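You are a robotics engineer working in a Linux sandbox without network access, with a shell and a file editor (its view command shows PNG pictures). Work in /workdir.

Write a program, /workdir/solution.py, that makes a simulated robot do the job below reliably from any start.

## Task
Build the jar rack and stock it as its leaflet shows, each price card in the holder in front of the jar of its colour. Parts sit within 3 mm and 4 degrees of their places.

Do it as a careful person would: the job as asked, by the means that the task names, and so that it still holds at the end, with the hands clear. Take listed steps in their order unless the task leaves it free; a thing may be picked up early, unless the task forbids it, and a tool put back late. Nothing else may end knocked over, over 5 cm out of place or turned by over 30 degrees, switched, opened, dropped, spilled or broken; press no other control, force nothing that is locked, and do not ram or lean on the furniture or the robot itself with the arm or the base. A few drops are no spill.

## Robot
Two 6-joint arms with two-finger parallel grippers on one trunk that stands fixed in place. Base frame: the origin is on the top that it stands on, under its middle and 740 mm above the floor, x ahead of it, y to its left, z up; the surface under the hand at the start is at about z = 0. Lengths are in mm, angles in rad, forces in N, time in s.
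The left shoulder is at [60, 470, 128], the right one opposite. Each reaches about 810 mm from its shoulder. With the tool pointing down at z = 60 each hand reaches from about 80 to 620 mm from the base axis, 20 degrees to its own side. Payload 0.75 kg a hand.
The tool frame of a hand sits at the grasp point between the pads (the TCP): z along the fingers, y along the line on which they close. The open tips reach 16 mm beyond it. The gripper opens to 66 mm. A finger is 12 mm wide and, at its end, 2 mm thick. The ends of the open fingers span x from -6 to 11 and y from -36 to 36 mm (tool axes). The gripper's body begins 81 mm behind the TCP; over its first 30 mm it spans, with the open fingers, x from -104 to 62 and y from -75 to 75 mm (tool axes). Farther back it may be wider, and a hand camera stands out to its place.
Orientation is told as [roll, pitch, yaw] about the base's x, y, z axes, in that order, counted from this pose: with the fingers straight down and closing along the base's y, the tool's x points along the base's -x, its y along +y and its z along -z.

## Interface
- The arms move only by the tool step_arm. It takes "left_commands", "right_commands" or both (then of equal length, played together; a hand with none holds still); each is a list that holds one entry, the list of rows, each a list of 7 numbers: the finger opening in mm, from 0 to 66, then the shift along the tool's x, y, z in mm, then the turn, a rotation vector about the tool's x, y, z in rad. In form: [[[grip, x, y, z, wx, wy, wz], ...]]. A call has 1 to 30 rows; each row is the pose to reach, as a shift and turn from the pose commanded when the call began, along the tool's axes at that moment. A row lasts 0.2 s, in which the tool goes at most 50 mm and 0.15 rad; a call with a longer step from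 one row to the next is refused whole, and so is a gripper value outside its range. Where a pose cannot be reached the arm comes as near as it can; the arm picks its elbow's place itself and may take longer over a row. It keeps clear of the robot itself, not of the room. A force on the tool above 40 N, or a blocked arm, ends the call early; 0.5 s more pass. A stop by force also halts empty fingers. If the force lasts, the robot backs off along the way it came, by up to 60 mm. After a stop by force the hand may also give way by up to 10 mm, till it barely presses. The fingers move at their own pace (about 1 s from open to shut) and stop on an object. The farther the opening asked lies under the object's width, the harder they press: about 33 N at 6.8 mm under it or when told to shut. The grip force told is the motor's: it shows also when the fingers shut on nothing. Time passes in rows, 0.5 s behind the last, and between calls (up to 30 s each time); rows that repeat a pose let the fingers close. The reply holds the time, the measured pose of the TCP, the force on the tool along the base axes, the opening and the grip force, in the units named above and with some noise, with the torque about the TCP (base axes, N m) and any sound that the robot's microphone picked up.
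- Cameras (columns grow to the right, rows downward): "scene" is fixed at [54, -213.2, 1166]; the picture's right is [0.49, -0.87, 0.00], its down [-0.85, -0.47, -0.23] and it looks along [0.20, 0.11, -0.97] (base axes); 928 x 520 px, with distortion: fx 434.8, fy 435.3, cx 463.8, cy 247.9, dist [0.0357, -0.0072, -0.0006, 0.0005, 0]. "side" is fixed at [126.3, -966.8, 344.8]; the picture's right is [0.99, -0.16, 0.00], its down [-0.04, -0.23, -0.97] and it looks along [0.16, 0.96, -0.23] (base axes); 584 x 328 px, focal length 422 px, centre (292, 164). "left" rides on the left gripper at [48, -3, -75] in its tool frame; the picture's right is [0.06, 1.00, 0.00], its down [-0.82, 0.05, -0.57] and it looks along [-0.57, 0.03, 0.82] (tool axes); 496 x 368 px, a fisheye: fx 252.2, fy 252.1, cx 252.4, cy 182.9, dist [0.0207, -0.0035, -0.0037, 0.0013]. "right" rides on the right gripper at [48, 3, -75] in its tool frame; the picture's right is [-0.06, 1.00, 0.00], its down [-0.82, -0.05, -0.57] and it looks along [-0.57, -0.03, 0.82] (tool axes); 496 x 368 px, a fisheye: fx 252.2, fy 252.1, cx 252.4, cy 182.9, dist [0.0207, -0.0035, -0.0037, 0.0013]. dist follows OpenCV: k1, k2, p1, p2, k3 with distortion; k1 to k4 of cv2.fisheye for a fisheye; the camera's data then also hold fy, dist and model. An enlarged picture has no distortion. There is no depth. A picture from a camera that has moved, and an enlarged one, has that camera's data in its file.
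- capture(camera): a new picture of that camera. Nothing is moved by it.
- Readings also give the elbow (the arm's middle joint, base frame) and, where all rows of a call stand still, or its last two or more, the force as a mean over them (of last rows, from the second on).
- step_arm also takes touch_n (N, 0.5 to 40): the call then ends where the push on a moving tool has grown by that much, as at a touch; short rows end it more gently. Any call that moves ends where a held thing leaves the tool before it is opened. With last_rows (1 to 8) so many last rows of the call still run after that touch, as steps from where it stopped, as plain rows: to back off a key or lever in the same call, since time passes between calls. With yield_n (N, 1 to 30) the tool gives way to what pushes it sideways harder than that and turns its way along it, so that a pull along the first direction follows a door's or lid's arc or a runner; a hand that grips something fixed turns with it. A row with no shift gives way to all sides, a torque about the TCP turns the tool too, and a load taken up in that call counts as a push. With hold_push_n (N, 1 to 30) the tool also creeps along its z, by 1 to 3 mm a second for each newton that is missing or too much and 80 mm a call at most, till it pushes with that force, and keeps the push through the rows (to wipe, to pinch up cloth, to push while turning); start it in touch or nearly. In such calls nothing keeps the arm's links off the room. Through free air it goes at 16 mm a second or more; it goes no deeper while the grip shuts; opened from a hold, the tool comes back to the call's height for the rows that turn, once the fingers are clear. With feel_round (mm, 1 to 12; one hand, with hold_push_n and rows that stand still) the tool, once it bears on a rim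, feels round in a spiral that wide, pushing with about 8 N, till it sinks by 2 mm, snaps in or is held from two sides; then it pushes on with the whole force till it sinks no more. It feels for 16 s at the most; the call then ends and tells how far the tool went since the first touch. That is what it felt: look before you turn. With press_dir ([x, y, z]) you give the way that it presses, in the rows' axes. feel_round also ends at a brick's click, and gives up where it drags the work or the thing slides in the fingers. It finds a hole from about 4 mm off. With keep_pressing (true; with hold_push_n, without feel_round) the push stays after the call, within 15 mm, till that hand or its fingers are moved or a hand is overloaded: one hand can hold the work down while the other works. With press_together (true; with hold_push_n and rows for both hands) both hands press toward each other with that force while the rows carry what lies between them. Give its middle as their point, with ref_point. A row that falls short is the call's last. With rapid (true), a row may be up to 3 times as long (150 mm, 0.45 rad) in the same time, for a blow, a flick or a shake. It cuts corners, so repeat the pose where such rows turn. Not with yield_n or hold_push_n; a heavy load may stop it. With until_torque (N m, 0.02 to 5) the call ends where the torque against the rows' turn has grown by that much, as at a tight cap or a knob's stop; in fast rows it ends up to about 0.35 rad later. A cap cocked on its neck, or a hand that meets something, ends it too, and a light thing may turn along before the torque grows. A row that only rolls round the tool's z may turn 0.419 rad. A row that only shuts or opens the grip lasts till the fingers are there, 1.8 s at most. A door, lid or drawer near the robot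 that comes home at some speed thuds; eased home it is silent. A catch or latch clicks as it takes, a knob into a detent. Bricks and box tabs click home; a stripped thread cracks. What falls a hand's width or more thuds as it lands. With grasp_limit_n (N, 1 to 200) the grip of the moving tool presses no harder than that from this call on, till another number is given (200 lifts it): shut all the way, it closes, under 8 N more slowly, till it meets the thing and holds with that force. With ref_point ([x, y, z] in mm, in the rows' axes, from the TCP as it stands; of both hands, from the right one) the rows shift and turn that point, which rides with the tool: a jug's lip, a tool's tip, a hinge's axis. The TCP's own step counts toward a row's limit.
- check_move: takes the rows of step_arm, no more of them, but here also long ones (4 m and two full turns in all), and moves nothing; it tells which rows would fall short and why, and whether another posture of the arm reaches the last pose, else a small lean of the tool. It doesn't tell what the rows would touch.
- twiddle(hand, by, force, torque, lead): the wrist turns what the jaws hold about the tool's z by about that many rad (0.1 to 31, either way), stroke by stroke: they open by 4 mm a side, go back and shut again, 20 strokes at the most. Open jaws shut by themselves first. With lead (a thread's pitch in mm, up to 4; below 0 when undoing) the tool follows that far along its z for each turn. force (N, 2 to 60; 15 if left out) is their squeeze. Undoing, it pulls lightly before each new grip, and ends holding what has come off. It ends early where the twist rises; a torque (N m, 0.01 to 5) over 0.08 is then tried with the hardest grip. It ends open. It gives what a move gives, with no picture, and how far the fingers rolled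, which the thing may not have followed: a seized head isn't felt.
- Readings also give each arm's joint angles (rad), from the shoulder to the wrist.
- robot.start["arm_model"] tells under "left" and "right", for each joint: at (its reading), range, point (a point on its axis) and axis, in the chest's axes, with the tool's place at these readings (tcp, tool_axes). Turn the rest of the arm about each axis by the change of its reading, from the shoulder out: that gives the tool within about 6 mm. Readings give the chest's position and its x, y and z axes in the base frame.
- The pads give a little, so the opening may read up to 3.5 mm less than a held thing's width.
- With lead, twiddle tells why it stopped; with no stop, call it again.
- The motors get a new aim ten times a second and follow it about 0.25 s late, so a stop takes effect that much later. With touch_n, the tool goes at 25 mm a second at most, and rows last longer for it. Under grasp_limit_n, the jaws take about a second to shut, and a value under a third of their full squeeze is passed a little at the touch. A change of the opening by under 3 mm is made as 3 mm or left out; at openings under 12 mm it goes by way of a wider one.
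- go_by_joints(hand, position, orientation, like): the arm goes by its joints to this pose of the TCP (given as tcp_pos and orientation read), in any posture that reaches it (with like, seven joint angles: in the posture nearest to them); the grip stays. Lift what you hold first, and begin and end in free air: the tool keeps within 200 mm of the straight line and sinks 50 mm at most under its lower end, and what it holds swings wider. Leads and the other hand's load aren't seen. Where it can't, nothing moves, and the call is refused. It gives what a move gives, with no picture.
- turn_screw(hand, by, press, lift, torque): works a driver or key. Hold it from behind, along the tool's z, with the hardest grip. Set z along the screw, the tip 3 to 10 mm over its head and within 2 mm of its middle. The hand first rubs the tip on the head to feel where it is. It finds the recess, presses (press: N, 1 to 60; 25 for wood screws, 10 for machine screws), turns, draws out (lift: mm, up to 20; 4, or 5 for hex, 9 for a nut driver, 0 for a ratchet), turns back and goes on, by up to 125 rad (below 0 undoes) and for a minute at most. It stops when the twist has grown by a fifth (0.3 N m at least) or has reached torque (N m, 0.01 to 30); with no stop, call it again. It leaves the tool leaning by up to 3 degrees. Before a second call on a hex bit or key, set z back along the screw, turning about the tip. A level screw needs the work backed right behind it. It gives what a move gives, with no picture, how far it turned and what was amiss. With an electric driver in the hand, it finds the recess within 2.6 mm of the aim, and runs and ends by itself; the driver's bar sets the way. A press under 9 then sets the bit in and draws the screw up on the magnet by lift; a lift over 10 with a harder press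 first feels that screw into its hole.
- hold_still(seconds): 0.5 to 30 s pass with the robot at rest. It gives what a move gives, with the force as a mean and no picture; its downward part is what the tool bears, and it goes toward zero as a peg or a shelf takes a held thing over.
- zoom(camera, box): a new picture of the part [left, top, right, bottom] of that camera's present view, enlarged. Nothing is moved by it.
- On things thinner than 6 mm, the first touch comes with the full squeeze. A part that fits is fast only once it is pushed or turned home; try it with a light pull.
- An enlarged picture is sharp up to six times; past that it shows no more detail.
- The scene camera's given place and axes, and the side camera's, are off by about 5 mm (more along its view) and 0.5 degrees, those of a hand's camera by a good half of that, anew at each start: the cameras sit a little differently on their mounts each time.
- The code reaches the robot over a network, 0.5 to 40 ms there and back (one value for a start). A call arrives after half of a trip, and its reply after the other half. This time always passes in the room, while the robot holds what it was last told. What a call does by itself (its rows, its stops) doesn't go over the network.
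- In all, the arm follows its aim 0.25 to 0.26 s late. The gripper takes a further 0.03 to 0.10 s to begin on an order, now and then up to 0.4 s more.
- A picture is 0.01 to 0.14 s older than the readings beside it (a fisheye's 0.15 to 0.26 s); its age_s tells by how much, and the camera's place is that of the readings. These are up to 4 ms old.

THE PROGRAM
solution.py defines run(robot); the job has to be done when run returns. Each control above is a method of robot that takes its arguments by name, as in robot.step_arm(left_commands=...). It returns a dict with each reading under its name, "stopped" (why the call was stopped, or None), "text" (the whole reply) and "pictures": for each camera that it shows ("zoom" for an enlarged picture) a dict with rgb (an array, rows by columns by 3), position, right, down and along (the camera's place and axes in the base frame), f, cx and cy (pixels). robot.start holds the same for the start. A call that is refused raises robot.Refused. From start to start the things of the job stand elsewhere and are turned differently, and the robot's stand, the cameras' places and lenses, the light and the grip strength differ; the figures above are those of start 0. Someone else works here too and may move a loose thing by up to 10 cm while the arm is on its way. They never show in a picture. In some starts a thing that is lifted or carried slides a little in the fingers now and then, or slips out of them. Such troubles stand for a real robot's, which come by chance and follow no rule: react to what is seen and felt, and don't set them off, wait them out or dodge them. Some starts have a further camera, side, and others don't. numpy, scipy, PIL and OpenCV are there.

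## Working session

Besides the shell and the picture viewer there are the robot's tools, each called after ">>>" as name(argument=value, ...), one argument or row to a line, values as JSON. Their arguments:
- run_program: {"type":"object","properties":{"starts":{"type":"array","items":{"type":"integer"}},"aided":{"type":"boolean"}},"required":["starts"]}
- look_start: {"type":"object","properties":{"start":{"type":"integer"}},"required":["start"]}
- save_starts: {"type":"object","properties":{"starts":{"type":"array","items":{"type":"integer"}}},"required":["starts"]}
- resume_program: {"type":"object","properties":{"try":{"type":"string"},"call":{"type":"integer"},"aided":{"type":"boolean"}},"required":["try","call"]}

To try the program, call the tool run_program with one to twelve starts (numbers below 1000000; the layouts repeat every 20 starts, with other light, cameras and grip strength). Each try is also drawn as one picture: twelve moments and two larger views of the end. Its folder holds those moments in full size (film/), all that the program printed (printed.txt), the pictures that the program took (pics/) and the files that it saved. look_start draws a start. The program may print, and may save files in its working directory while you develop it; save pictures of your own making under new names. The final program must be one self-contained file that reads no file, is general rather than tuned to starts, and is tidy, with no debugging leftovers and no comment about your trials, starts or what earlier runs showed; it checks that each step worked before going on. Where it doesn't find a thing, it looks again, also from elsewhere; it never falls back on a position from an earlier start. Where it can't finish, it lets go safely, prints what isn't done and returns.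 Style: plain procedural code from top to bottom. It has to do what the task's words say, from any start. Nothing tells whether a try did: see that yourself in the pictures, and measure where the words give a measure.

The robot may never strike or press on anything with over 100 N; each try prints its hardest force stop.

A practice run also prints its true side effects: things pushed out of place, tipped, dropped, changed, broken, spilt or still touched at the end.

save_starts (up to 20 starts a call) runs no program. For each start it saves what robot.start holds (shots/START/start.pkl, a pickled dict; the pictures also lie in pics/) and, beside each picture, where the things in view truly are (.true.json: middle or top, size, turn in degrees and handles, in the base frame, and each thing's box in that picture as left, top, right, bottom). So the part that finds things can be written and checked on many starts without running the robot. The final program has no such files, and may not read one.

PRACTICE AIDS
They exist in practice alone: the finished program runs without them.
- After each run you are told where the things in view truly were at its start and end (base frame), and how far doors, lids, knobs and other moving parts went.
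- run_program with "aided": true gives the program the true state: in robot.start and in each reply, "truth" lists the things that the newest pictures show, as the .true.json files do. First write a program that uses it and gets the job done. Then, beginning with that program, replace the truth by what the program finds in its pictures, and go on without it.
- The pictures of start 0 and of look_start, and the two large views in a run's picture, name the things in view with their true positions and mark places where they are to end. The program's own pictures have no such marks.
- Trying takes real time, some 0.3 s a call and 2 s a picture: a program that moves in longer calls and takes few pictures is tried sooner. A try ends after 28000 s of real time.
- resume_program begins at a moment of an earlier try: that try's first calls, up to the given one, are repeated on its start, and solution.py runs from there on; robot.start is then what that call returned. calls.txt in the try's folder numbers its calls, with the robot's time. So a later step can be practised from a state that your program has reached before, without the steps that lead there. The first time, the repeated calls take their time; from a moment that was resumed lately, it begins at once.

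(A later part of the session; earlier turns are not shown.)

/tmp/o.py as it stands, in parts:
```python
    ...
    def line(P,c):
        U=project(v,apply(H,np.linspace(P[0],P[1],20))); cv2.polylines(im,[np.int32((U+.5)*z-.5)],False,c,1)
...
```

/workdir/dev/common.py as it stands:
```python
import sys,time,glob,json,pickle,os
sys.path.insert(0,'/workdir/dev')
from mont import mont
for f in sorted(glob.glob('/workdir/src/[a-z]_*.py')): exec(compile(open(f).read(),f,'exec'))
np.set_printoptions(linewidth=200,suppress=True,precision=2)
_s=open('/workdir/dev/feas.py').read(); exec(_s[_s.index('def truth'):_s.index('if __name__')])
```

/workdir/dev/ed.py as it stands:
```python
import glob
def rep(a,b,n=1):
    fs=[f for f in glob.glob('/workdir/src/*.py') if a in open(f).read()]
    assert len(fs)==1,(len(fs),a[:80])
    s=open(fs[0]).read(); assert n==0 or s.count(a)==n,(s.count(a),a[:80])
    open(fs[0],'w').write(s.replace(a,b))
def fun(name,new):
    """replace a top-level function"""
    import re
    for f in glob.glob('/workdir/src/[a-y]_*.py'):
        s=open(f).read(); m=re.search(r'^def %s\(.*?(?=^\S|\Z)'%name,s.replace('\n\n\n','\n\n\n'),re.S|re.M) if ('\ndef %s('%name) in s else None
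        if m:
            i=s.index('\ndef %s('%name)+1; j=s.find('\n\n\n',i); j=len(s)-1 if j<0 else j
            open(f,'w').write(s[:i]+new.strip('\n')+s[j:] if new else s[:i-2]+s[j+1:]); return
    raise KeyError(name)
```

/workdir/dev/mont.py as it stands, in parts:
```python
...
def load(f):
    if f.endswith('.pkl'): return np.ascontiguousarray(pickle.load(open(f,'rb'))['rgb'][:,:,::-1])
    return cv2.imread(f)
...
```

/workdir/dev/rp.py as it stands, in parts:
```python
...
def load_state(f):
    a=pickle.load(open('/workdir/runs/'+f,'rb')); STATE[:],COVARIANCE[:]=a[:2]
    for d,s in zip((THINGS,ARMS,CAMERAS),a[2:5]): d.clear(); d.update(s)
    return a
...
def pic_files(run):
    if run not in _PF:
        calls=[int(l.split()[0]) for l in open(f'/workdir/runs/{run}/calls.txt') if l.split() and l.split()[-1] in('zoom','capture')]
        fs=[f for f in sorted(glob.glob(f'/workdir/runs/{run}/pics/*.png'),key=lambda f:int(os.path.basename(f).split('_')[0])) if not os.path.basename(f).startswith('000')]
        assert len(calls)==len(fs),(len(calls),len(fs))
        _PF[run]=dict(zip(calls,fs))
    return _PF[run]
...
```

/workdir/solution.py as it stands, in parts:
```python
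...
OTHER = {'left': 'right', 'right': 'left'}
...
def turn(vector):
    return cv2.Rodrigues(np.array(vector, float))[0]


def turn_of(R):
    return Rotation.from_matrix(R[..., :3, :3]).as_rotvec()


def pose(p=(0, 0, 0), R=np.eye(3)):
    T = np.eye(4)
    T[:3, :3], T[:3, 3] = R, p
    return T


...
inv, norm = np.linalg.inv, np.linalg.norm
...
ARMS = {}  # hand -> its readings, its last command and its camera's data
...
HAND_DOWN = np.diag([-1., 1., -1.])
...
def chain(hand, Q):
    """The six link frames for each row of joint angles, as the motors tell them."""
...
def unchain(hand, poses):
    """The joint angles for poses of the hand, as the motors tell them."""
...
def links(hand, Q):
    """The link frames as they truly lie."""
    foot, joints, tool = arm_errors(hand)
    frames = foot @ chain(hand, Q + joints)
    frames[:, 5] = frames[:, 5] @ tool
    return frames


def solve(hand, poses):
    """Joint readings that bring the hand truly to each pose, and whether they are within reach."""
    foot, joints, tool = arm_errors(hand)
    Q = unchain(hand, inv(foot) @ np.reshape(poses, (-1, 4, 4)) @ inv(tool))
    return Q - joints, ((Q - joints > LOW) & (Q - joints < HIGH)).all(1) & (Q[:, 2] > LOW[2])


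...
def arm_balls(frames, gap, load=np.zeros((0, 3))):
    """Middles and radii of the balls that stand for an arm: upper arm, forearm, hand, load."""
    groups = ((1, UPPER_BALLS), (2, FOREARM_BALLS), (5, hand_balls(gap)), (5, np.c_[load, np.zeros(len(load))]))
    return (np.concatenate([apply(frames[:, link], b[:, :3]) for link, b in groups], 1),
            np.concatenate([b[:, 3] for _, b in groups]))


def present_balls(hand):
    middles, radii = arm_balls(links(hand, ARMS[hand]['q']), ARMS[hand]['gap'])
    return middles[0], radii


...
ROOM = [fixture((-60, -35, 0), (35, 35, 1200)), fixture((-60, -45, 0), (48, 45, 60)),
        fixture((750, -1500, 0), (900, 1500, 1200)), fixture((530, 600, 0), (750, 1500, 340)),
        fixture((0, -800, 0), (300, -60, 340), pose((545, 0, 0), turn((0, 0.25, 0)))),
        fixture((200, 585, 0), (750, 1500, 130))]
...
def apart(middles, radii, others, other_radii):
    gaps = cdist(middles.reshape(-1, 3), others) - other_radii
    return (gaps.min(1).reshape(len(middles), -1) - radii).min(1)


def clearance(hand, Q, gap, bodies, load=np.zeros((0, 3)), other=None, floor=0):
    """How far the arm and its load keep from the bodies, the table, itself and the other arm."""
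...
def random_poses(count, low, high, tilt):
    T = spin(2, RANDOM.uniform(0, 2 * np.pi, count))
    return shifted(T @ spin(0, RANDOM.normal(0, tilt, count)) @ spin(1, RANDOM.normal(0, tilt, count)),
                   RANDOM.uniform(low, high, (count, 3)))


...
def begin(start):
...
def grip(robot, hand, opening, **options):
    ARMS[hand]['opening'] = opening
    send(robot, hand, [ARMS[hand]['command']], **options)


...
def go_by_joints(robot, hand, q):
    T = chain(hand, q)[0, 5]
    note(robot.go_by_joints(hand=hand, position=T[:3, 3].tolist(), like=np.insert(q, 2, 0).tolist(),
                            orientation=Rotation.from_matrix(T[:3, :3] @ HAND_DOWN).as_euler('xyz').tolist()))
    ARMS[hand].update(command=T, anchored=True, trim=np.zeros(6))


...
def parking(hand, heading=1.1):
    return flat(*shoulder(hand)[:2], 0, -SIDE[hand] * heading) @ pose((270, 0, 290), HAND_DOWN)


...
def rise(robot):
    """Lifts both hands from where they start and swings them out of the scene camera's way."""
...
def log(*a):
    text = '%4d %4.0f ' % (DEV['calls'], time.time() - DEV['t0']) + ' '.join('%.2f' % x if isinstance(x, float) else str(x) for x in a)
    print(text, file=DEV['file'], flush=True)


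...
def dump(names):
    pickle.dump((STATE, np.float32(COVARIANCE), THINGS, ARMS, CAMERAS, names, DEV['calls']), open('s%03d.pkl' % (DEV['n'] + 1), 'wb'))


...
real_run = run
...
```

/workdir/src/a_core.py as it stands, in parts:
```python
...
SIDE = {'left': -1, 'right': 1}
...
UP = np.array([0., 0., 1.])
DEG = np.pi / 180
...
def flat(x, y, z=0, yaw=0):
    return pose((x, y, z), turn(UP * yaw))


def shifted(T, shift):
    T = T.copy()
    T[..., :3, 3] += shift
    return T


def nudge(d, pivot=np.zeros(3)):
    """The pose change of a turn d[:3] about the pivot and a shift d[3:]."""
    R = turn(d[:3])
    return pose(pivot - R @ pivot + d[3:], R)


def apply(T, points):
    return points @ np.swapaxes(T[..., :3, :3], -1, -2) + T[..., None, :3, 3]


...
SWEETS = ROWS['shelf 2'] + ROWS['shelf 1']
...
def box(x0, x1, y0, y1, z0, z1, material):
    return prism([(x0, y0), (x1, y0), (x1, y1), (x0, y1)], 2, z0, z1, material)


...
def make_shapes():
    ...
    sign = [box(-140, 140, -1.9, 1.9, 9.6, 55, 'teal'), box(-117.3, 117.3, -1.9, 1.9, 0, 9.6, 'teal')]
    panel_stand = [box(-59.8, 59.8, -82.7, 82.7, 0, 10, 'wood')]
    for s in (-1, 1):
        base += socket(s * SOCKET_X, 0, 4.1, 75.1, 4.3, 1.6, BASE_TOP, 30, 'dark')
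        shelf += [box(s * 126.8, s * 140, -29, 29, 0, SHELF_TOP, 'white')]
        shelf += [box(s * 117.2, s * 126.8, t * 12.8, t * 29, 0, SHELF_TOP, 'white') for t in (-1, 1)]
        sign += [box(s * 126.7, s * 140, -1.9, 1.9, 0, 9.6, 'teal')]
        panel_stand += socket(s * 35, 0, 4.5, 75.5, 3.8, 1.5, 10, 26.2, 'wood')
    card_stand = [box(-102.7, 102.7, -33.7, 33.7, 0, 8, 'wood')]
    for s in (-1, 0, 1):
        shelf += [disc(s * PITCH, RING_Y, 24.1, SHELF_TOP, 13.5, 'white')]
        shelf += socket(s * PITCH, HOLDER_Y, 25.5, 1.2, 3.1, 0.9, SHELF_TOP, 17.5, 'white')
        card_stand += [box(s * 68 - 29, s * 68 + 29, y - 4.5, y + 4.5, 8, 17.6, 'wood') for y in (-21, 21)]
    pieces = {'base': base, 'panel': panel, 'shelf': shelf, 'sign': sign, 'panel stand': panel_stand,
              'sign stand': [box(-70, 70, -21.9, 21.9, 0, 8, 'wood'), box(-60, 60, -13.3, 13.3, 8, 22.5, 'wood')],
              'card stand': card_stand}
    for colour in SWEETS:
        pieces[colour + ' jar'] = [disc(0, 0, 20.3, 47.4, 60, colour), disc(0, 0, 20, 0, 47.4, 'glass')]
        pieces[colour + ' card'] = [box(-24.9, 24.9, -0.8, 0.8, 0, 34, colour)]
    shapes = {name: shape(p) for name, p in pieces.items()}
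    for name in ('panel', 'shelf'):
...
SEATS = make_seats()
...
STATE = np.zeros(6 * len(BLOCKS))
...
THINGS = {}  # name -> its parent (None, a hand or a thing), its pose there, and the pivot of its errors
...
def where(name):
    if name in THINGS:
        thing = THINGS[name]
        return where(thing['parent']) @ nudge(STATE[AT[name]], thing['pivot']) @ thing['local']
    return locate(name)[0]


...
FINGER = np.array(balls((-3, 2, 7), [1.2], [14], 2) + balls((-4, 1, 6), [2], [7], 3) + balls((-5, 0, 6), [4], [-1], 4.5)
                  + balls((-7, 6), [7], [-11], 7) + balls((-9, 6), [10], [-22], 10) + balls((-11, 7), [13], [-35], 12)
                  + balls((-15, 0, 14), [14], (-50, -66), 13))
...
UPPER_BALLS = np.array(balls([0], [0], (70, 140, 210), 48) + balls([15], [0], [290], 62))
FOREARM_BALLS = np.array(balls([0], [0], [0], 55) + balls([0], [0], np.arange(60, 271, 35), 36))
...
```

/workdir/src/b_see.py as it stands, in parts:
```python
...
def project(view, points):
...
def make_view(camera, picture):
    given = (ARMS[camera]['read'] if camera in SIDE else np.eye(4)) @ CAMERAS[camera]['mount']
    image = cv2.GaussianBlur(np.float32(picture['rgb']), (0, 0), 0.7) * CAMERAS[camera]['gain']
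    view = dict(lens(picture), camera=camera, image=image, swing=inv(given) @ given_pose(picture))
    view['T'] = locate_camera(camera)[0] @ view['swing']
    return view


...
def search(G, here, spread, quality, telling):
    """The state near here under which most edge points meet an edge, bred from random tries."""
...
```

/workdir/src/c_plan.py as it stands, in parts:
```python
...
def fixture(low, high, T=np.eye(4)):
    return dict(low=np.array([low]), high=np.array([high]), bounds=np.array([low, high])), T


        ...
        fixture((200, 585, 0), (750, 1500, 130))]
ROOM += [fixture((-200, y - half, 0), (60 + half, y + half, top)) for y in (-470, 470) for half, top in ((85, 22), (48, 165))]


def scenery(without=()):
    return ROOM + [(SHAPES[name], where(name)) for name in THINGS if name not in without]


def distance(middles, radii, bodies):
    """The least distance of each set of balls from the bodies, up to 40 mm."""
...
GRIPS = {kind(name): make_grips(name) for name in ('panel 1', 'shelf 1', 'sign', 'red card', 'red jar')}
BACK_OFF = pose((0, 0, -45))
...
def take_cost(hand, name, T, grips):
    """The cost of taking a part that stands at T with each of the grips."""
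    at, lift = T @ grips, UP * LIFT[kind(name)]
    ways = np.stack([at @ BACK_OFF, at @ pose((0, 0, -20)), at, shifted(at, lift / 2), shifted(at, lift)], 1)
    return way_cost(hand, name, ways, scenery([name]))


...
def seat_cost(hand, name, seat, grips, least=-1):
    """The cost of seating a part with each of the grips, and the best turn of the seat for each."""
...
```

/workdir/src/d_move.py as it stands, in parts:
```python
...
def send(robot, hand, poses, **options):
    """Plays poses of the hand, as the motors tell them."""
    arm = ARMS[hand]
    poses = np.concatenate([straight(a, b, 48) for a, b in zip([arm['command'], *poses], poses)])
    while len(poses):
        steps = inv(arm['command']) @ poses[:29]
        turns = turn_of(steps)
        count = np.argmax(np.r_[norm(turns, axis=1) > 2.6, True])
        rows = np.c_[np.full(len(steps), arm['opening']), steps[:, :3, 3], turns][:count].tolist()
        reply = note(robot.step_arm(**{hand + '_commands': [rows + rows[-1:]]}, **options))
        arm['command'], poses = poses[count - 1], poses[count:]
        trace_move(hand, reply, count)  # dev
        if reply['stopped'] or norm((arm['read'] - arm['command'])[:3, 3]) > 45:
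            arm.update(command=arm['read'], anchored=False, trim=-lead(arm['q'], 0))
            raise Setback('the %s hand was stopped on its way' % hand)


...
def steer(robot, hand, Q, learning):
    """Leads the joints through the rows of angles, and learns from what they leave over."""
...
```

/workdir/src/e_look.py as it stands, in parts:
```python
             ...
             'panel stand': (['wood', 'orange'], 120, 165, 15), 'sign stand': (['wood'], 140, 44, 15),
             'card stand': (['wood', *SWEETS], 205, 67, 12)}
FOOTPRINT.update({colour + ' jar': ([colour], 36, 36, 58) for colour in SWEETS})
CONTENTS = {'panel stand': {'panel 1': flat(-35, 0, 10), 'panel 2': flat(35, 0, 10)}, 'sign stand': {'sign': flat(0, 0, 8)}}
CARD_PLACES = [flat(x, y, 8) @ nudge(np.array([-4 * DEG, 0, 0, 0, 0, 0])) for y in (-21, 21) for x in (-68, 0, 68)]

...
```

View /workdir/runs/024_start9/film.png

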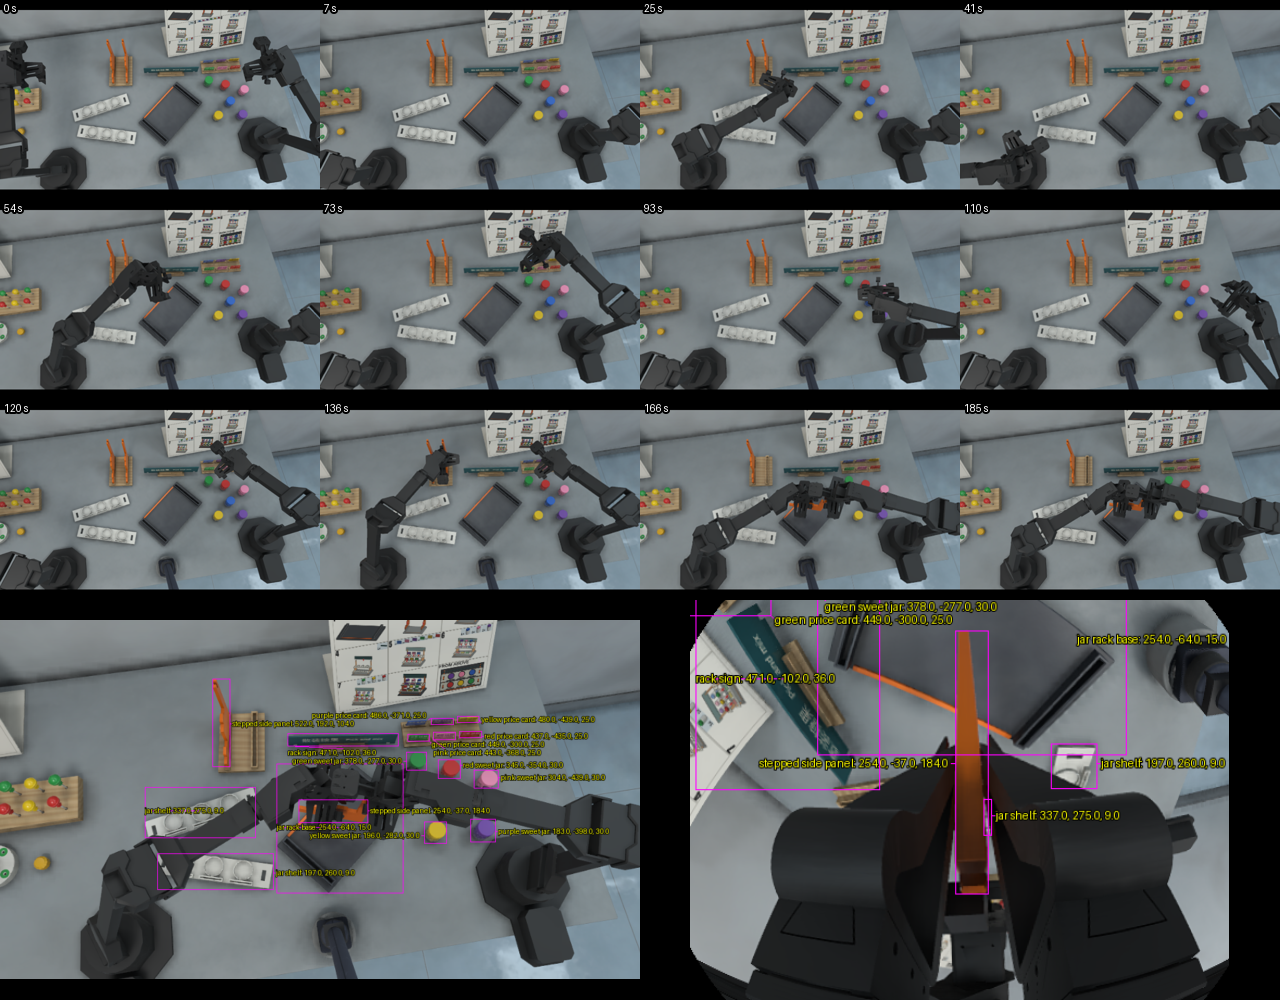

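```bash
cd /workdir; cat > /tmp/body.py <<'EOF'
import re
begin(robot.start); rise(robot)
REC=[]
def probe(hand, Q, tag):
    P=chain(hand,Q)[:,5]
    steps=inv(ARMS[hand]['command'])@P
    turns=turn_of(steps)
    if norm(turns,axis=1).max()>2.8: return
    rows=np.c_[np.full(len(P),ARMS[hand]['opening']),steps[:,:3,3],turns].tolist()
    try: r=robot.check_move(**{hand+'_commands':[rows]})
    except robot.Refused as e:
        log('refused',str(e)[:100]); return
    if len(REC)<4: log(r['text'][:600], [k for k in r])
    REC.append((tag,hand,Q,ARMS[hand]['opening'],ARMS[OTHER[hand]]['q'],ARMS[OTHER[hand]]['opening'],r['text']))
def own(hand,Q,gap): return clearance(hand,Q,gap,ROOM[:2]+ROOM[6:],floor=-500)
hand='left'
q0=np.array([-0.3,-0.3,1.9,0,1.4,0]); go_by_joints(robot,hand,q0)
n=0
while n<150:
    T=random_poses(200,(60,250,10),(300,560,200),0.45)@pose(R=HAND_DOWN)
    Q,ok=solve(hand,T); Q=Q[ok]; c=own(hand,Q,66); Q=Q[(c<8)&(c>-25)&(np.abs(Q[:,5])<2.2)]
    for q in Q[:10]:
        w=np.linspace(q0,q,200); c=own(hand,w,66); i=np.argmax(c<39)
        probe(hand,np.vstack([np.linspace(q0,w[i],5)[1:],np.linspace(w[i],q,27)[1:]]),'body'); n+=1
for k,(p,r) in enumerate((((280,-60,260),(0.5,0,0)),((300,-40,300),(0.9,0,1.2)),((260,-20,250),(0.2,0.2,-1.4)))):
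    go_by_joints(robot,'left',unchain('left',parking('left'))[0])
    R=turn((r[0],r[1],0))@turn((0,0,r[2]))@HAND_DOWN
    go_by_joints(robot,'right',unchain('right',pose(p,R))[0])
    q0=unchain('left',pose((280,230,300),turn((-0.4,0,0))@HAND_DOWN))[0]
    go_by_joints(robot,'left',q0)
    if k==1: grip(robot,'left',26); grip(robot,'right',8)
    n=0; other=present_balls('right'); gap=ARMS['left']['opening']
    def ap(Q): return apart(*arm_balls(links('left',Q),gap),*other)
    while n<90:
        T=random_poses(300,np.array(p)-[130,60,120],np.array(p)+[130,160,100],0.55)@pose(R=HAND_DOWN)
        Q,ok=solve('left',T); Q=Q[ok&(np.abs(Q[:,5]-q0[5])<2.2)]; c=ap(Q); Q=Q[(c<3)&(c>-20)]
        for q in Q[:10]:
            w=np.linspace(q0,q,150); c=ap(w); i=np.argmax(c<60)
            probe('left',np.vstack([np.linspace(q0,w[i],5)[1:],np.linspace(w[i],q,27)[1:]]),'other'); n+=1
pickle.dump(REC,open('rec.pkl','wb'))
EOF
python3 - <<'EOF'
import glob
s=''.join(open(f).read() for f in sorted(glob.glob('/workdir/src/[a-z]_*.py')))
s+='\ndef real_run(robot):\n'+''.join('    '+l for l in open('/tmp/body.py'))
open('/workdir/solution.py','w').write(s)
EOF
```

```text
(no output)
```

>>> run_program(
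  starts=[9],
  aided=true,
)

```text
start 9: the program ran to its end; ended at 50 s after 424 calls; force stops 0; side effects: none; picture: runs/025_start9/film.png
truly, at the start (base frame, mm): jar rack base middle [254.0, -64.0, 15.0], turned 129.0 degrees; stepped side panel middle [523.0, 192.0, 104.0], turned -97.0 degrees; stepped side panel middle [514.0, 122.0, 104.0], turned -97.0 degrees; jar shelf middle [197.0, 260.0, 9.0], turned -107.0 degrees; jar shelf middle [337.0, 275.0, 9.0], turned -80.0 degrees; rack sign middle [471.0, -102.0, 36.0], turned -98.0 degrees; red sweet jar middle [345.0, -354.0, 30.0], turned -120.0 degrees; red price card middle [437.0, -435.0, 25.0], turned -95.0 degrees; yellow sweet jar middle [196.0, -282.0, 30.0], turned -91.0 degrees; yellow price card middle [480.0, -439.0, 25.0], turned -95.0 degrees; green sweet jar middle [378.0, -277.0, 30.0], turned -100.0 degrees; green price card middle [449.0, -300.0, 25.0], turned -95.0 degrees; purple sweet jar middle [183.0, -398.0, 30.0], turned -78.0 degrees; purple price card middle [486.0, -371.0, 25.0], turned -95.0 degrees; pink sweet jar middle [304.0, -439.0, 30.0], turned -118.0 degrees; pink price card middle [443.0, -368.0, 25.0], turned -95.0 degrees
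truly, at the end (base frame, mm): jar rack base middle [254.0, -64.0, 15.0], turned 129.0 degrees; stepped side panel middle [523.0, 192.0, 104.0], turned -97.0 degrees; stepped side panel middle [514.0, 122.0, 104.0], turned -97.0 degrees; jar shelf middle [197.0, 260.0, 9.0], turned -107.0 degrees; jar shelf middle [337.0, 275.0, 9.0], turned -80.0 degrees; rack sign middle [471.0, -102.0, 36.0], turned -98.0 degrees; red sweet jar middle [345.0, -354.0, 30.0], turned -120.0 degrees; red price card middle [437.0, -435.0, 25.0], turned -95.0 degrees; yellow sweet jar middle [196.0, -282.0, 30.0], turned -91.0 degrees; yellow price card middle [480.0, -439.0, 25.0], turned -95.0 degrees; green sweet jar middle [378.0, -277.0, 30.0], turned -100.0 degrees; green price card middle [449.0, -300.0, 25.0], turned -95.0 degrees; purple sweet jar middle [183.0, -398.0, 30.0], turned -78.0 degrees; purple price card middle [486.0, -371.0, 25.0], turned -95.0 degrees; pink sweet jar middle [304.0, -439.0, 30.0], turned -118.0 degrees; pink price card middle [443.0, -368.0, 25.0], turned -95.0 degrees
```

```bash
cd /workdir; head -c 2500 runs/025_start9/log.txt; tail -3 runs/025_start9/log.txt | cut -c1-200
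```

```text
   6    4 left hand would fall short: row 15, 16, 17, 18, 19, 20, 21, 22, 23, 24, 25, 26, 27, 28, 29, 30 (row 15: the arm would meet the robot's body; short by 4.0 mm and 0.035 rad; no clear posture reaches the last pose from here) ['stopped', 'text', 'left hand would fall short', 'truth', 'pictures']
   7    4 every row is in reach ['stopped', 'text', 'every row is in reach', 'truth', 'pictures']
   8    5 left hand would fall short: row 11, 12, 13, 14, 15, 16, 17, 18, 19, 20, 21, 22, 23, 24, 25, 26, 27, 28, 29, 30 (row 11: the arm would meet the robot's body; short by 4.0 mm and 0.035 rad; no clear posture reaches the last pose from here) ['stopped', 'text', 'left hand would fall short', 'truth', 'pictures']
   9    5 left hand would fall short: row 30 (row 30: the arm would meet the robot's body; short by 3.0 mm and 0.017 rad; no clear posture reaches the last pose from here; it does with the tool turned by [-0.175, 0.157, -0.122] rad about the base axes) ['stopped', 'text', 'left hand would fall short', 'truth', 'pictures']
 424   84 END robot 76 s, cpu 9 s
   8    5 left hand would fall short: row 11, 12, 13, 14, 15, 16, 17, 18, 19, 20, 21, 22, 23, 24, 25, 26, 27, 28, 29, 30 (row 11: the arm would meet the robot's body; short by 4.0 mm and 0.035 rad; no
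   9    5 left hand would fall short: row 30 (row 30: the arm would meet the robot's body; short by 3.0 mm and 0.017 rad; no clear posture reaches the last pose from here; it does with the tool turned
 424   84 END robot 76 s, cpu 9 s
```

```bash
cd /workdir; cat > dev/guard.py <<'EOF'
import sys; sys.path.insert(0,'/workdir/dev')
exec(open('/workdir/dev/rp.py').read())
import re,collections
REC=pickle.load(open('runs/025_start9/rec.pkl','rb'))
STATE[:]=0
E=[];OK=[]
for tag,hand,Q,gap,oq,ogap,text in REC:
    m=re.search(r'\(row (\d+): ([^;]*);',text)
    if not m: OK.append((tag,Q[-1],gap,oq,ogap)); continue
    i=int(m.group(1))-1
    E.append((tag,m.group(2),Q[max(i-1,0)],Q[i],gap,oq,ogap))
NAMES=['up']*len(UPPER_BALLS)+['fore']*len(FOREARM_BALLS)+['finger']*(2*len(FINGER))+['rail']*30+['bar']*14+['cam']*4+['mid']+['motor']*3+['wrist']*2
if __name__=='__main__':
    print(collections.Counter((e[0],e[1]) for e in E),collections.Counter(o[0] for o in OK))
    R=collections.defaultdict(list)
    for tag,why,qa,qb,gap,oq,ogap in E:
        if 'other' in why:
            m,r=arm_balls(links('left',qa),gap); m2,r2=arm_balls(links('right',oq),ogap)
            D=cdist(m[0],m2[0])-r[:,None]-r2; i,j=np.unravel_index(D.argmin(),D.shape)
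            R[tuple(sorted((NAMES[i],NAMES[j])))].append(round(D.min()))
    for k,v in R.items(): print(k,sorted(v))
    R=collections.defaultdict(list)
    for tag,why,qa,qb,gap,oq,ogap in E:
        if 'body' in why and tag=='body':
            m,r=arm_balls(links('left',qa),gap); m=m[0]
            d=np.array([distance(m[i][None,None],r[i:i+1],ROOM[6:])[0] for i in range(12,len(r))])
            D=cdist(m[12:],m[:4])-r[12:,None]-r[:4]
            if d.min()<D.min(): R[NAMES[12+d.argmin()],'foot'].append(round(d.min()))
            else: R[NAMES[12+D.min(1).argmin()],'up%d'%D.min(0).argmin()].append(round(D.min()))
    for k,v in R.items(): print(k,sorted(v))
EOF
python3 dev/guard.py
```

```text
Counter({('body', "the arm would meet the robot's body"): 104, ('other', 'the arm would meet the other arm'): 41, ('body', 'joint 6 at its end (1 is at the shoulder)'): 1}) Counter({'other': 232, 'body': 30})
('finger', 'mid') [-16]
('finger', 'motor') [-33, -31, -30, -18, -7, -6, -3]
('bar', 'finger') [-24, -23, -21, -21, -19, -13, -4]
('cam', 'finger') [-15, -11, -8, -6, 7]
('bar', 'motor') [-8]
('rail', 'wrist') [-4, 0]
('bar', 'rail') [-17]
('finger', 'rail') [-4]
('finger', 'wrist') [-8]
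('motor', 'wrist') [-3, -3, -3, -3, 0, 2, 5]
('cam', 'motor') [-35]
('cam', 'wrist') [-15, -5, -4]
('finger', 'finger') [-14]
('bar', 'cam') [-7]
('cam', 'rail') [-18]
('cam', 'cam') [-15]
('cam', 'foot') [2, 3, 10, 12, 14, 14, 17, 20, 20, 23, 24, 27, 33]
('rail', 'foot') [-5, 5, 15, 16, 16, 20, 25]
('finger', 'foot') [-20, -19, -18, -16, -13, -13, -12, -10, -9, -9, -9, -8, -8, -7, -7, -6, -6, -6, -5, -4, -3, 0, 0, 1, 1, 2, 2, 2, 2, 3, 4, 7, 7, 9, 9, 10, 10, 11, 11, 11, 11, 12, 12, 13, 13, 15, 15, 18, 18, 19, 20, 21, 24, 24, 26, 27, 29, 30, 33, 34, 35, 36, 37, 38, 39, 39, 40, 40, 40, 40, 40, 40, 40, 40, 40, 40, 40, 40]
('bar', 'foot') [-18, 2, 7, 19, 26]
('finger', 'up0') [4]
```

```bash
cd /workdir; cat > /tmp/t6.py <<'EOF'
__name__='x'
exec(open('/workdir/dev/guard.py').read())
im=np.full((800,1400,3),255,'uint8')
def P(a,z,o=0): return (int(250+o+1.6*a),int(760-1.6*z))
rows=[]
for tag,why,qa,qb,gap,oq,ogap in E:
    if 'body' in why and tag=='body':
        F=links('left',qa); m,r=arm_balls(F,gap); l=apply(inv(F[0,0]),m[0])+[0,0,128]
        for i in range(12,len(r)):
            if abs(l[i,1])<r[i]+30: cv2.circle(im,P(l[i,0],l[i,2]),int(1.6*r[i]),{'finger':(255,0,0),'rail':(0,160,0),'bar':(0,160,0),'cam':(0,0,255),'motor':(0,160,200),'mid':(0,0,0),'wrist':(160,160,160)}[NAMES[i]],1)
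        rad=norm(l[12:,:2],axis=1)-r[12:]
        w=apply(inv(F[0,0]),F[0,4,:3,3][None])[0]+[0,0,128]
        rows.append((*qa[1:],rad.min(),l[12+rad.argmin(),2],w[0],w[2],NAMES[12+rad.argmin()]))
        # upper arm frame
        l=apply(inv(F[0,1]),m[0])+[0,0,128]
        for i in range(12,len(r)):
            if abs(l[i,1])<r[i]+30: cv2.circle(im,P(l[i,0],l[i,2],650),int(1.6*r[i]),{'finger':(255,0,0),'rail':(0,160,0),'bar':(0,160,0),'cam':(0,0,255),'motor':(0,160,200),'mid':(0,0,0),'wrist':(160,160,160)}[NAMES[i]],1)
for o in (0,650):
    for a in range(0,201,50): cv2.line(im,P(a,0,o),P(a,450,o),(200,200,200))
    for z in range(0,451,50): cv2.line(im,P(-100,z,o),P(200,z,o),(200,200,200))
    cv2.circle(im,P(0,128,o),5,(0,0,0),-1)
cv2.imwrite('pics/a.png',im)
for x in sorted(rows,key=lambda x:-x[5])[:104:4]: print(' '.join('%.2f'%v for v in x[:5]),' '.join('%.0f'%v for v in x[5:9]),x[9])
EOF
python3 /tmp/t6.py
```

```text
-0.22 2.32 -0.02 1.34 0.65 161 152 251 284 finger
-0.40 2.43 0.26 1.18 0.45 146 165 207 293 rail
-0.28 2.34 0.07 1.51 -0.03 136 211 240 292 cam
-0.04 2.45 -0.24 1.44 0.57 117 35 249 206 finger
-0.08 2.52 -0.34 1.20 1.51 114 131 230 203 rail
-0.26 2.58 -0.39 1.21 0.15 107 147 200 228 cam
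-0.10 2.53 -0.11 1.23 -0.30 103 27 226 206 finger
-0.60 2.58 0.03 1.21 0.69 97 169 156 291 rail
-0.53 2.60 0.11 1.08 -1.33 88 151 163 273 rail
-0.49 2.51 -0.08 1.34 -1.08 84 186 182 292 rail
-0.41 2.70 -0.12 1.01 0.01 81 128 161 229 cam
-0.53 2.57 -0.40 1.49 0.69 75 193 168 281 cam
-0.57 2.74 -0.42 1.10 0.97 73 134 136 242 cam
-0.65 2.60 -0.09 1.31 0.27 69 189 144 292 cam
-0.63 2.63 0.32 1.25 1.14 65 177 145 282 bar
-0.51 2.52 0.01 1.53 -1.62 60 145 177 292 finger
-0.77 2.62 0.14 1.35 0.24 57 199 122 304 cam
-0.30 2.44 -0.08 1.74 -1.70 54 136 222 271 finger
-0.80 2.57 -0.23 1.59 1.14 45 192 121 322 finger
-0.86 2.91 0.50 0.80 -0.61 36 232 79 232 wrist
-1.03 2.65 0.28 1.47 0.51 30 183 74 318 rail
-0.83 2.51 -0.04 1.81 0.79 25 218 117 342 finger
-1.00 2.68 -0.10 1.34 -1.86 22 179 78 309 rail
-0.57 2.41 0.12 2.01 -1.78 15 192 178 334 finger
-1.14 2.85 0.50 1.05 -0.13 7 265 49 265 wrist
-1.20 2.63 0.01 1.64 -0.36 -6 223 40 336 cam
```

View /workdir/pics/a.png

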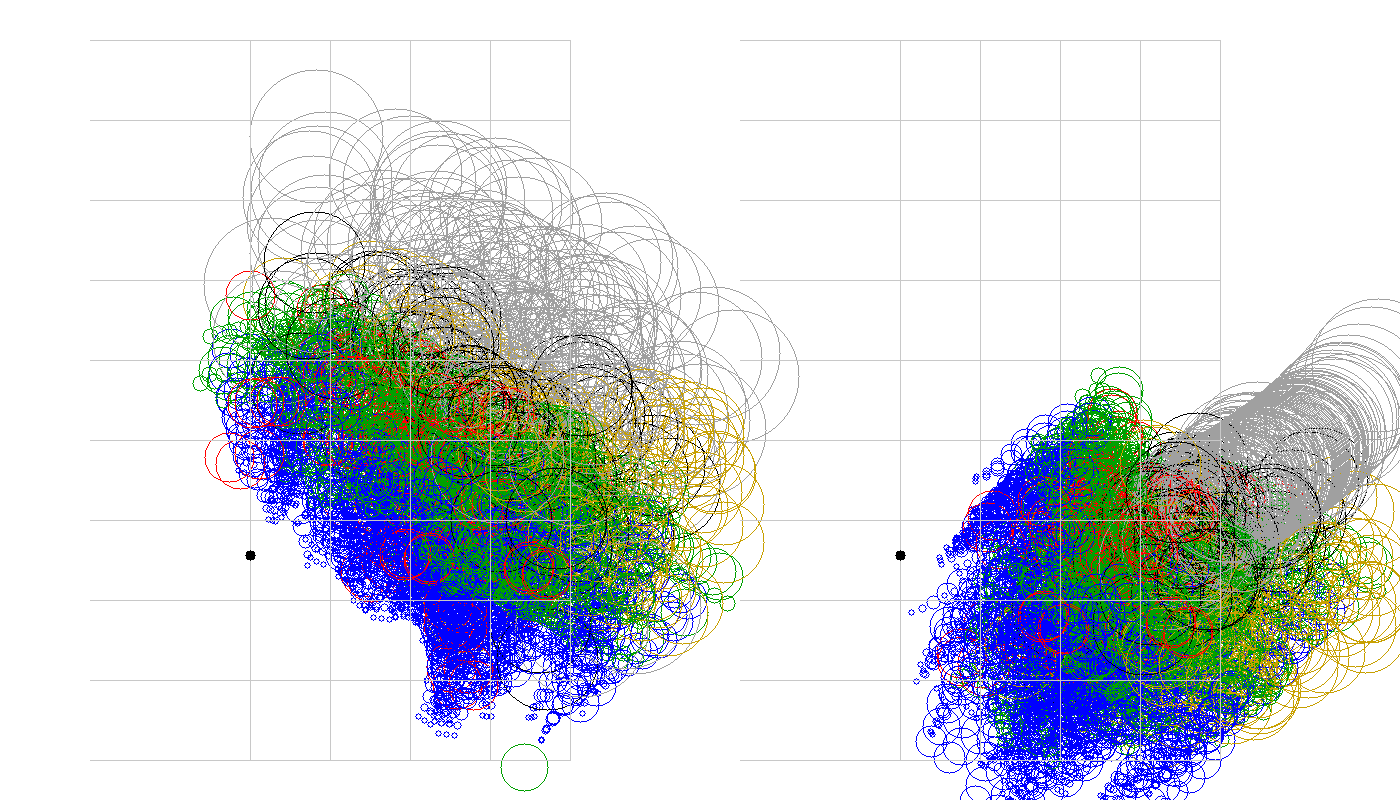

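```bash
cd /workdir; cat > /tmp/t6.py <<'EOF'
__name__='x'
exec(open('/workdir/dev/guard.py').read())
im=np.full((700,1500,3),255,'uint8')
C={'finger':(255,0,0),'rail':(0,160,0),'bar':(0,160,0),'cam':(0,0,255),'motor':(0,160,200),'mid':(0,0,0),'wrist':(160,160,160)}
n=0
for tag,why,qa,qb,gap,oq,ogap in E:
    if 'body' in why and tag=='body':
        F=links('left',qa); m,r=arm_balls(F,gap); l=m[0]
        d=distance(m[:,12:],r[12:],ROOM[6:])[0]
        if d>24:
            n+=1
            if n%2: print(qa,F[0,5,:3,3].round(),F[0,5,:3,2],(links('left',qb)[0,5]-F[0,5])[:3,3].round(),round(d))
EOF
python3 /tmp/t6.py
```

```text
[ 1.3  -0.53  2.57 -0.4   1.49  0.69] [160. 395. 109.] [ 0.28  0.43 -0.86] [-1.  0. -1.] 27
[-0.07 -0.4   2.37  0.17  1.49 -0.32] [215. 447. 124.] [-0.3  -0.19 -0.94] [-56. -22. -22.] 40
[0.13 0.02 2.22 0.06 1.45 1.19] [253. 432.  70.] [-0.53  0.01 -0.85] [-56. -18. -26.] 40
[ 0.14 -0.68  2.72 -0.26  0.92 -1.39] [227. 488.  71.] [ 0.21  0.18 -0.96] [-1. -0. -2.] 26
[ 0.81  0.01  2.36 -0.37  1.31 -1.28] [234. 390.  50.] [-0.07  0.58 -0.81] [-43.   3. -24.] 40
[-1.2  -0.25  2.53 -0.    1.26 -0.46] [108. 597.  55.] [-0.14 -0.35 -0.93] [-2. -2. -1.] 26
[ 0.82 -0.08  2.52 -0.34  1.2   1.51] [203. 408.  34.] [-0.07  0.53 -0.85] [-1.  0. -1.] 37
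[-0.53 -0.37  2.62 -0.08  0.91 -0.94] [207. 571.  42.] [-0.04  0.05 -1.  ] [-1. -0. -1.] 39
[-0.81 -0.35  2.35  0.07  1.49 -0.25] [180. 576. 119.] [-0.18 -0.29 -0.94] [-46. -28. -22.] 40
[ 0.46 -0.26  2.58 -0.39  1.21  0.15] [210. 475.  54.] [-0.14  0.47 -0.87] [-2.  1. -2.] 39
[-0.65 -0.28  2.51  0.17  1.18  1.27] [205. 542.  59.] [-0.11 -0.28 -0.95] [-3. -1. -2.] 38
[ 0.01 -0.4   2.43  0.26  1.18  0.45] [254. 421. 100.] [-0.07 -0.24 -0.97] [-51. -28. -35.] 40
[ 0.85 -0.4   2.48 -0.19  1.44 -0.46] [175. 397. 100.] [-0.09  0.39 -0.92] [-2.  0. -1.] 34
[ 0.07 -0.18  2.55 -0.4   1.18 -0.91] [211. 532.  46.] [-0.32  0.38 -0.87] [-2.  0. -1.] 33
```

```bash
cd /workdir; cat > /tmp/t6.py <<'EOF'
__name__='x'
exec(open('/workdir/dev/guard.py').read())
from scipy.optimize import differential_evolution as de
Q=np.array([qa for tag,why,qa,qb,gap,oq,ogap in E if 'body' in why and tag=='body' and norm(qa-qb)<0.1]+[np.array([-0.31,-0.45,2.65,0.55,1.2,0.87])])
load_state('024_start4/end.pkl'); STATE[:]=0
Q[-1]=[s for s in pickle.load(open('runs/024_start4/steer.pkl','rb')) if s[6]==165][0][7]
QO=np.array([o[1] for o in OK if o[0]=='body'])
m,r=arm_balls(links('left',np.r_[Q,QO]),66); m,r=m[:,12:]-[60,470,0],r[12:]; n=len(Q)
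def dist(p):
    out=[]
    for x,y,z in p.reshape(-1,3):
        o=np.stack([m[...,0]-x,np.abs(m[...,1])-y,m[...,2]-z],-1)
        out.append((norm(o.clip(0),axis=2)+o.max(2).clip(None,0)-r).min(1))
    return np.min(out,0)
def cost(p):
    d=dist(p); return (np.where(d[:n]>0,3*d[:n],-d[:n])).mean()+(-d[n:]).clip(0).mean()
res=de(cost,[(60,160),(60,160),(20,130),(20,110),(20,110),(120,220)],maxiter=60,popsize=10,seed=1,polish=False)
print(n,res.x,res.fun); d=dist(res.x); print(np.sort(d[:n]).round(),d[n-1],np.sort(d[n:]).round())
st=[s for s in pickle.load(open('runs/024_start9/steer.pkl','rb')) if s[6] in (89,92)]
m1,r1=arm_balls(links('right',st[0][7]),8); m2,r2=arm_balls(links('left',st[1][7]),26)
D=cdist(m1[0],m2[0])-r1[:,None]-r2; i,j=np.unravel_index(D.argmin(),D.shape); print(D.min(),NAMES[i],NAMES[j])
EOF
python3 /tmp/t6.py
```

```text
93 [105.02  92.14  91.26  23.66  28.28 198.15] 11.430975614357234
[-24. -20. -19. -18. -17. -16. -14. -14. -14. -13. -13. -13. -13. -13. -12. -12. -11. -11. -11. -11. -10.  -9.  -8.  -8.  -8.  -8.  -8.  -8.  -8.  -7.  -7.  -6.  -6.  -6.  -6.  -6.  -6.  -5.  -5.
  -5.  -5.  -5.  -5.  -4.  -4.  -4.  -4.  -4.  -3.  -3.  -3.  -3.  -3.  -3.  -3.  -3.  -2.  -2.  -2.  -2.  -2.  -2.  -2.  -2.  -1.  -1.  -1.  -0.  -0.   0.   0.   0.   1.   2.   2.   3.   3.   3.
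   3.   3.   4.   4.   4.   5.   7.   9.  10.  10.  11.  11.  14.  17.  18.] -3.40306396123765 [-24. -13.  -5.  -1.   0.   2.   3.   4.   5.   6.   9.  11.  11.  12.  13.  16.  16.  17.  17.  17.  18.  18.  20.  21.  24.  24.  26.  26.  27.  29.]
1.3506062940228816 motor wrist
```

```bash
cd /workdir; cat > /tmp/e5.py <<'EOF'
from ed import *
rep('''ROOM += [fixture((-200, y - half, 0), (60 + half, y + half, top)) for y in (-470, 470) for half, top in ((85, 22), (48, 165))]
''','''ROOM += [fixture((-200, y - half, 0), (65 + half, y + half, top)) for y in (-470, 470) for half, top in ((102, 96), (45, 175))]
''')
rep('''    card_stand = [box(-102.7, 102.7, -33.7, 33.7, 0, 8, 'wood')]''','''    card_stand = [box(-102.3, 102.3, -35.3, 35.3, 0, 8, 'wood')]''')
rep('''box(s * 68 - 29, s * 68 + 29, y - 4.5, y + 4.5, 8, 17.6, 'wood') for y in (-21, 21)]''','''box(s * 68 - 29.3, s * 68 + 29.3, y - 5.2, y + 5.2, 8, 17.4, 'wood') for y in (-22.3, 22.3)]''')
rep('''CARD_PLACES = [flat(x, y, 8) @ nudge(np.array([-4 * DEG, 0, 0, 0, 0, 0])) for y in (-21, 21) for x in (-68, 0, 68)]''','''CARD_PLACES = [flat(x, y, 8) for y in (-22.3, 22.3) for x in (-68, 0, 68)]''')
rep("'card stand': (['wood', *SWEETS], 205, 67, 12)","'card stand': (['wood', *SWEETS], 205, 70, 12)")
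rep("""        if reply['stopped'] or norm(""","""        if reply['stopped'] or 'out of reach' in reply['text'] or norm(""")
EOF
PYTHONPATH=dev python3 /tmp/e5.py; cat > /tmp/t7.py <<'EOF'
import sys; sys.path.insert(0,'/workdir/dev')
exec(open('/workdir/dev/rp.py').read())
for run in ('024_start0','024_start15'):
    load_state(run+'/end.pkl'); n='sign'; G,c=GRIPS['sign']; seat=where('base')@SEATS[n][1]
    for h in SIDE:
        at=where(n)@G; ways=np.stack([at@BACK_OFF,at,shifted(at,UP*50)],1); ok=solve(h,ways)[1].reshape(-1,3)
        tk=take_cost(h,n,where(n),G); sc=seat_cost(h,n,seat,G)[0]
        print(run,h,'reach',ok.sum(0),ok.all(1).sum(),'take',np.isfinite(tk).sum(),(tk+c).min(),'seat',np.isfinite(sc).sum(),(sc+c).min())
        for i in np.argsort(tk+c)[:4]:
            if np.isfinite(tk[i]): print('   t',G[i][:3,3],G[i][:3,2],G[i][1,1])
        for i in np.argsort(sc+c)[:3]:
            if np.isfinite(sc[i]): print('   s',G[i][:3,3],G[i][:3,2],G[i][1,1])
        k=ok.all(1)&~np.isfinite(tk)
        if k.any():
            Q=solve(h,at[k])[0]; print('   blocked',{nm:clearance(h,Q,24,[b],floor=-99).max().round() for nm,b in zip(['room%d'%i for i in range(len(ROOM))]+[x for x in THINGS if x!=n],scenery([n])) if clearance(h,Q,24,[b],floor=-99).min()<0})
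EOF
python3 /tmp/t7.py
```

```text
024_start0 left reach [43 47 39] 39 take 39 0.772630422246736 seat 50 0.403825746532172
   t [-2.68  0.   44.47] [ 0.38  0.   -0.92] -1.0
   t [-2.68  0.   44.47] [ 0.38  0.   -0.92] 1.0
   t [-3.5   0.   44.06] [ 0.5   0.   -0.87] -1.0
   t [-3.5   0.   44.06] [ 0.5   0.   -0.87] 1.0
   s [ 1.81  0.   44.76] [-0.26  0.   -0.97] -1.0
   s [ 1.81  0.   44.76] [-0.26  0.   -0.97] 1.0
   s [ 0.91  0.   44.94] [-0.13  0.   -0.99] 1.0
024_start0 right reach [16 18 11] 11 take 4 3.287607050925188 seat 2 4.133622927546735
   t [ 4.26  0.   43.55] [-0.61  0.   -0.79] -1.0
   t [28.5   0.   44.06] [-0.5   0.   -0.87] -1.0
   t [28.5   0.   44.06] [-0.5   0.   -0.87] 1.0
   t [29.26  0.   43.55] [-0.61  0.   -0.79] -1.0
   s [-45.74   0.    43.55] [-0.61  0.   -0.79] -1.0
   s [-20.74   0.    43.55] [-0.61  0.   -0.79] -1.0
   blocked {'room4': np.float64(5.0)}
024_start15 left reach [2 0 0] 0 take 0 inf seat 0 inf
024_start15 right reach [53 59 51] 51 take 0 inf seat 65 0.32944747577684697
   s [-1.81  0.   44.76] [ 0.26  0.   -0.97] 1.0
   s [-1.81  0.   44.76] [ 0.26  0.   -0.97] -1.0
   s [-0.91  0.   44.94] [ 0.13  0.   -0.99] 1.0
   blocked {'room4': np.float64(-18.0), 'shelf 2': np.float64(40.0)}
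```

```bash
cd /workdir; cat > /tmp/t8.py <<'EOF'
import sys; sys.path.insert(0,'/workdir/dev')
exec(open('/workdir/dev/rp.py').read())
from scipy.optimize import least_squares
ims=[]
for run in sorted(glob.glob('runs/024*'))+['runs/023_start1','runs/023_start6']:
    run=run[5:]; load_state(run+'/end.pkl')
    f=[f for f in pic_files(run).values() if 'scene' in f][0]
    p=json.load(open(f[:-3]+'json')); p['rgb']=cv2.imread(f)[:,:,::-1]; v=make_view('scene',p)
    g=v['image'].mean(2); c=project(v,where('card stand')[:3,3]*[0,1,0]+[630,30,150]) if where('card stand')[2,3]>-1 else project(v,np.array([630,-500,150.]))
    t=np.median(g[g>np.median(g)])
    x,y=c.astype(int); hi=np.percentile(g[max(0,y-25):y+25,max(0,x-25):x+25],85)
    m=cv2.morphologyEx(np.uint8(g>hi*0.86),cv2.MORPH_CLOSE,np.ones((7,7)))
    cs=cv2.findContours(m,cv2.RETR_EXTERNAL,cv2.CHAIN_APPROX_NONE)[0]
    cs=[k for k in cs if cv2.pointPolygonTest(k,(int(x),int(y)),False)>0]
    im=np.uint8(v['image'][:,:,::-1].clip(0,255)).copy()
    if cs:
        q=cv2.approxPolyDP(cv2.convexHull(cs[0]),9,True)[:,0].astype(float); cv2.polylines(im,[np.int32(q)],True,(0,0,255),1)
        if len(q)==4:
            def model(p):
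                return project(v,apply(flat(p[0],p[1],0,p[2])@pose(R=turn((-p[5],0,0))),np.array([(-p[3]/2,0,0),(p[3]/2,0,0),(p[3]/2,0,p[4]),(-p[3]/2,0,p[4])])))
            p0=np.array([580,where('card stand')[1,3] or -500,-1.57,400,300,.25]); u=model(p0); q=min((np.roll(qq,k,0) for k in range(4) for qq in(q,q[::-1])),key=lambda a:norm(a-u))
            r=least_squares(lambda p:(model(p)-q).ravel(),p0,x_scale=[10,10,.03,10,10,.03]); print(run,r.x,round(r.cost,1),where('card stand')[:2,3].round(),where('sign')[:2,3].round())
    ims.append(cv2.resize(im,None,fx=.45,fy=.45,interpolation=cv2.INTER_AREA))
ims+= [ims[0]*0]*2
cv2.imwrite('pics/a.png',np.vstack([np.hstack(ims[i:i+4]) for i in range(0,16,4)]))
EOF
python3 /tmp/t8.py
```

```text
024_start0 [ 568.47 -294.04   -1.62  418.82  299.21    0.51] 0.1 [ 455. -268.] [475.  19.]
024_start10 [ 574.38 -270.     -1.73  423.92  230.63    0.82] 340.6 [ 462. -295.] [139. -34.]
024_start12 [ 547.6  -534.42   -1.61  417.23  300.87    0.49] 0.3 [4. 7.] [ 500. -177.]
024_start13 [ 563.71 -338.28   -1.59  420.41  294.58    0.53] 1.2 [ 469. -339.] [506. -75.]
024_start15 [ 579.14 -279.24   -1.65  420.83  204.67    0.58] 4.2 [ 466. -403.] [ 523. -125.]
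024_start2 [ 547.   -348.86   -1.53  416.21  288.51    0.54] 3.1 [ 453. -317.] [220. -78.]
024_start5 [ 562.61 -290.66   -1.52  416.75  301.85    0.5 ] 0.6 [ 406. -346.] [253.  -7.]
024_start9 [ 576.21 -310.39   -1.63  418.42  207.42    0.75] 188.4 [ 465. -367.] [ 472. -100.]
```

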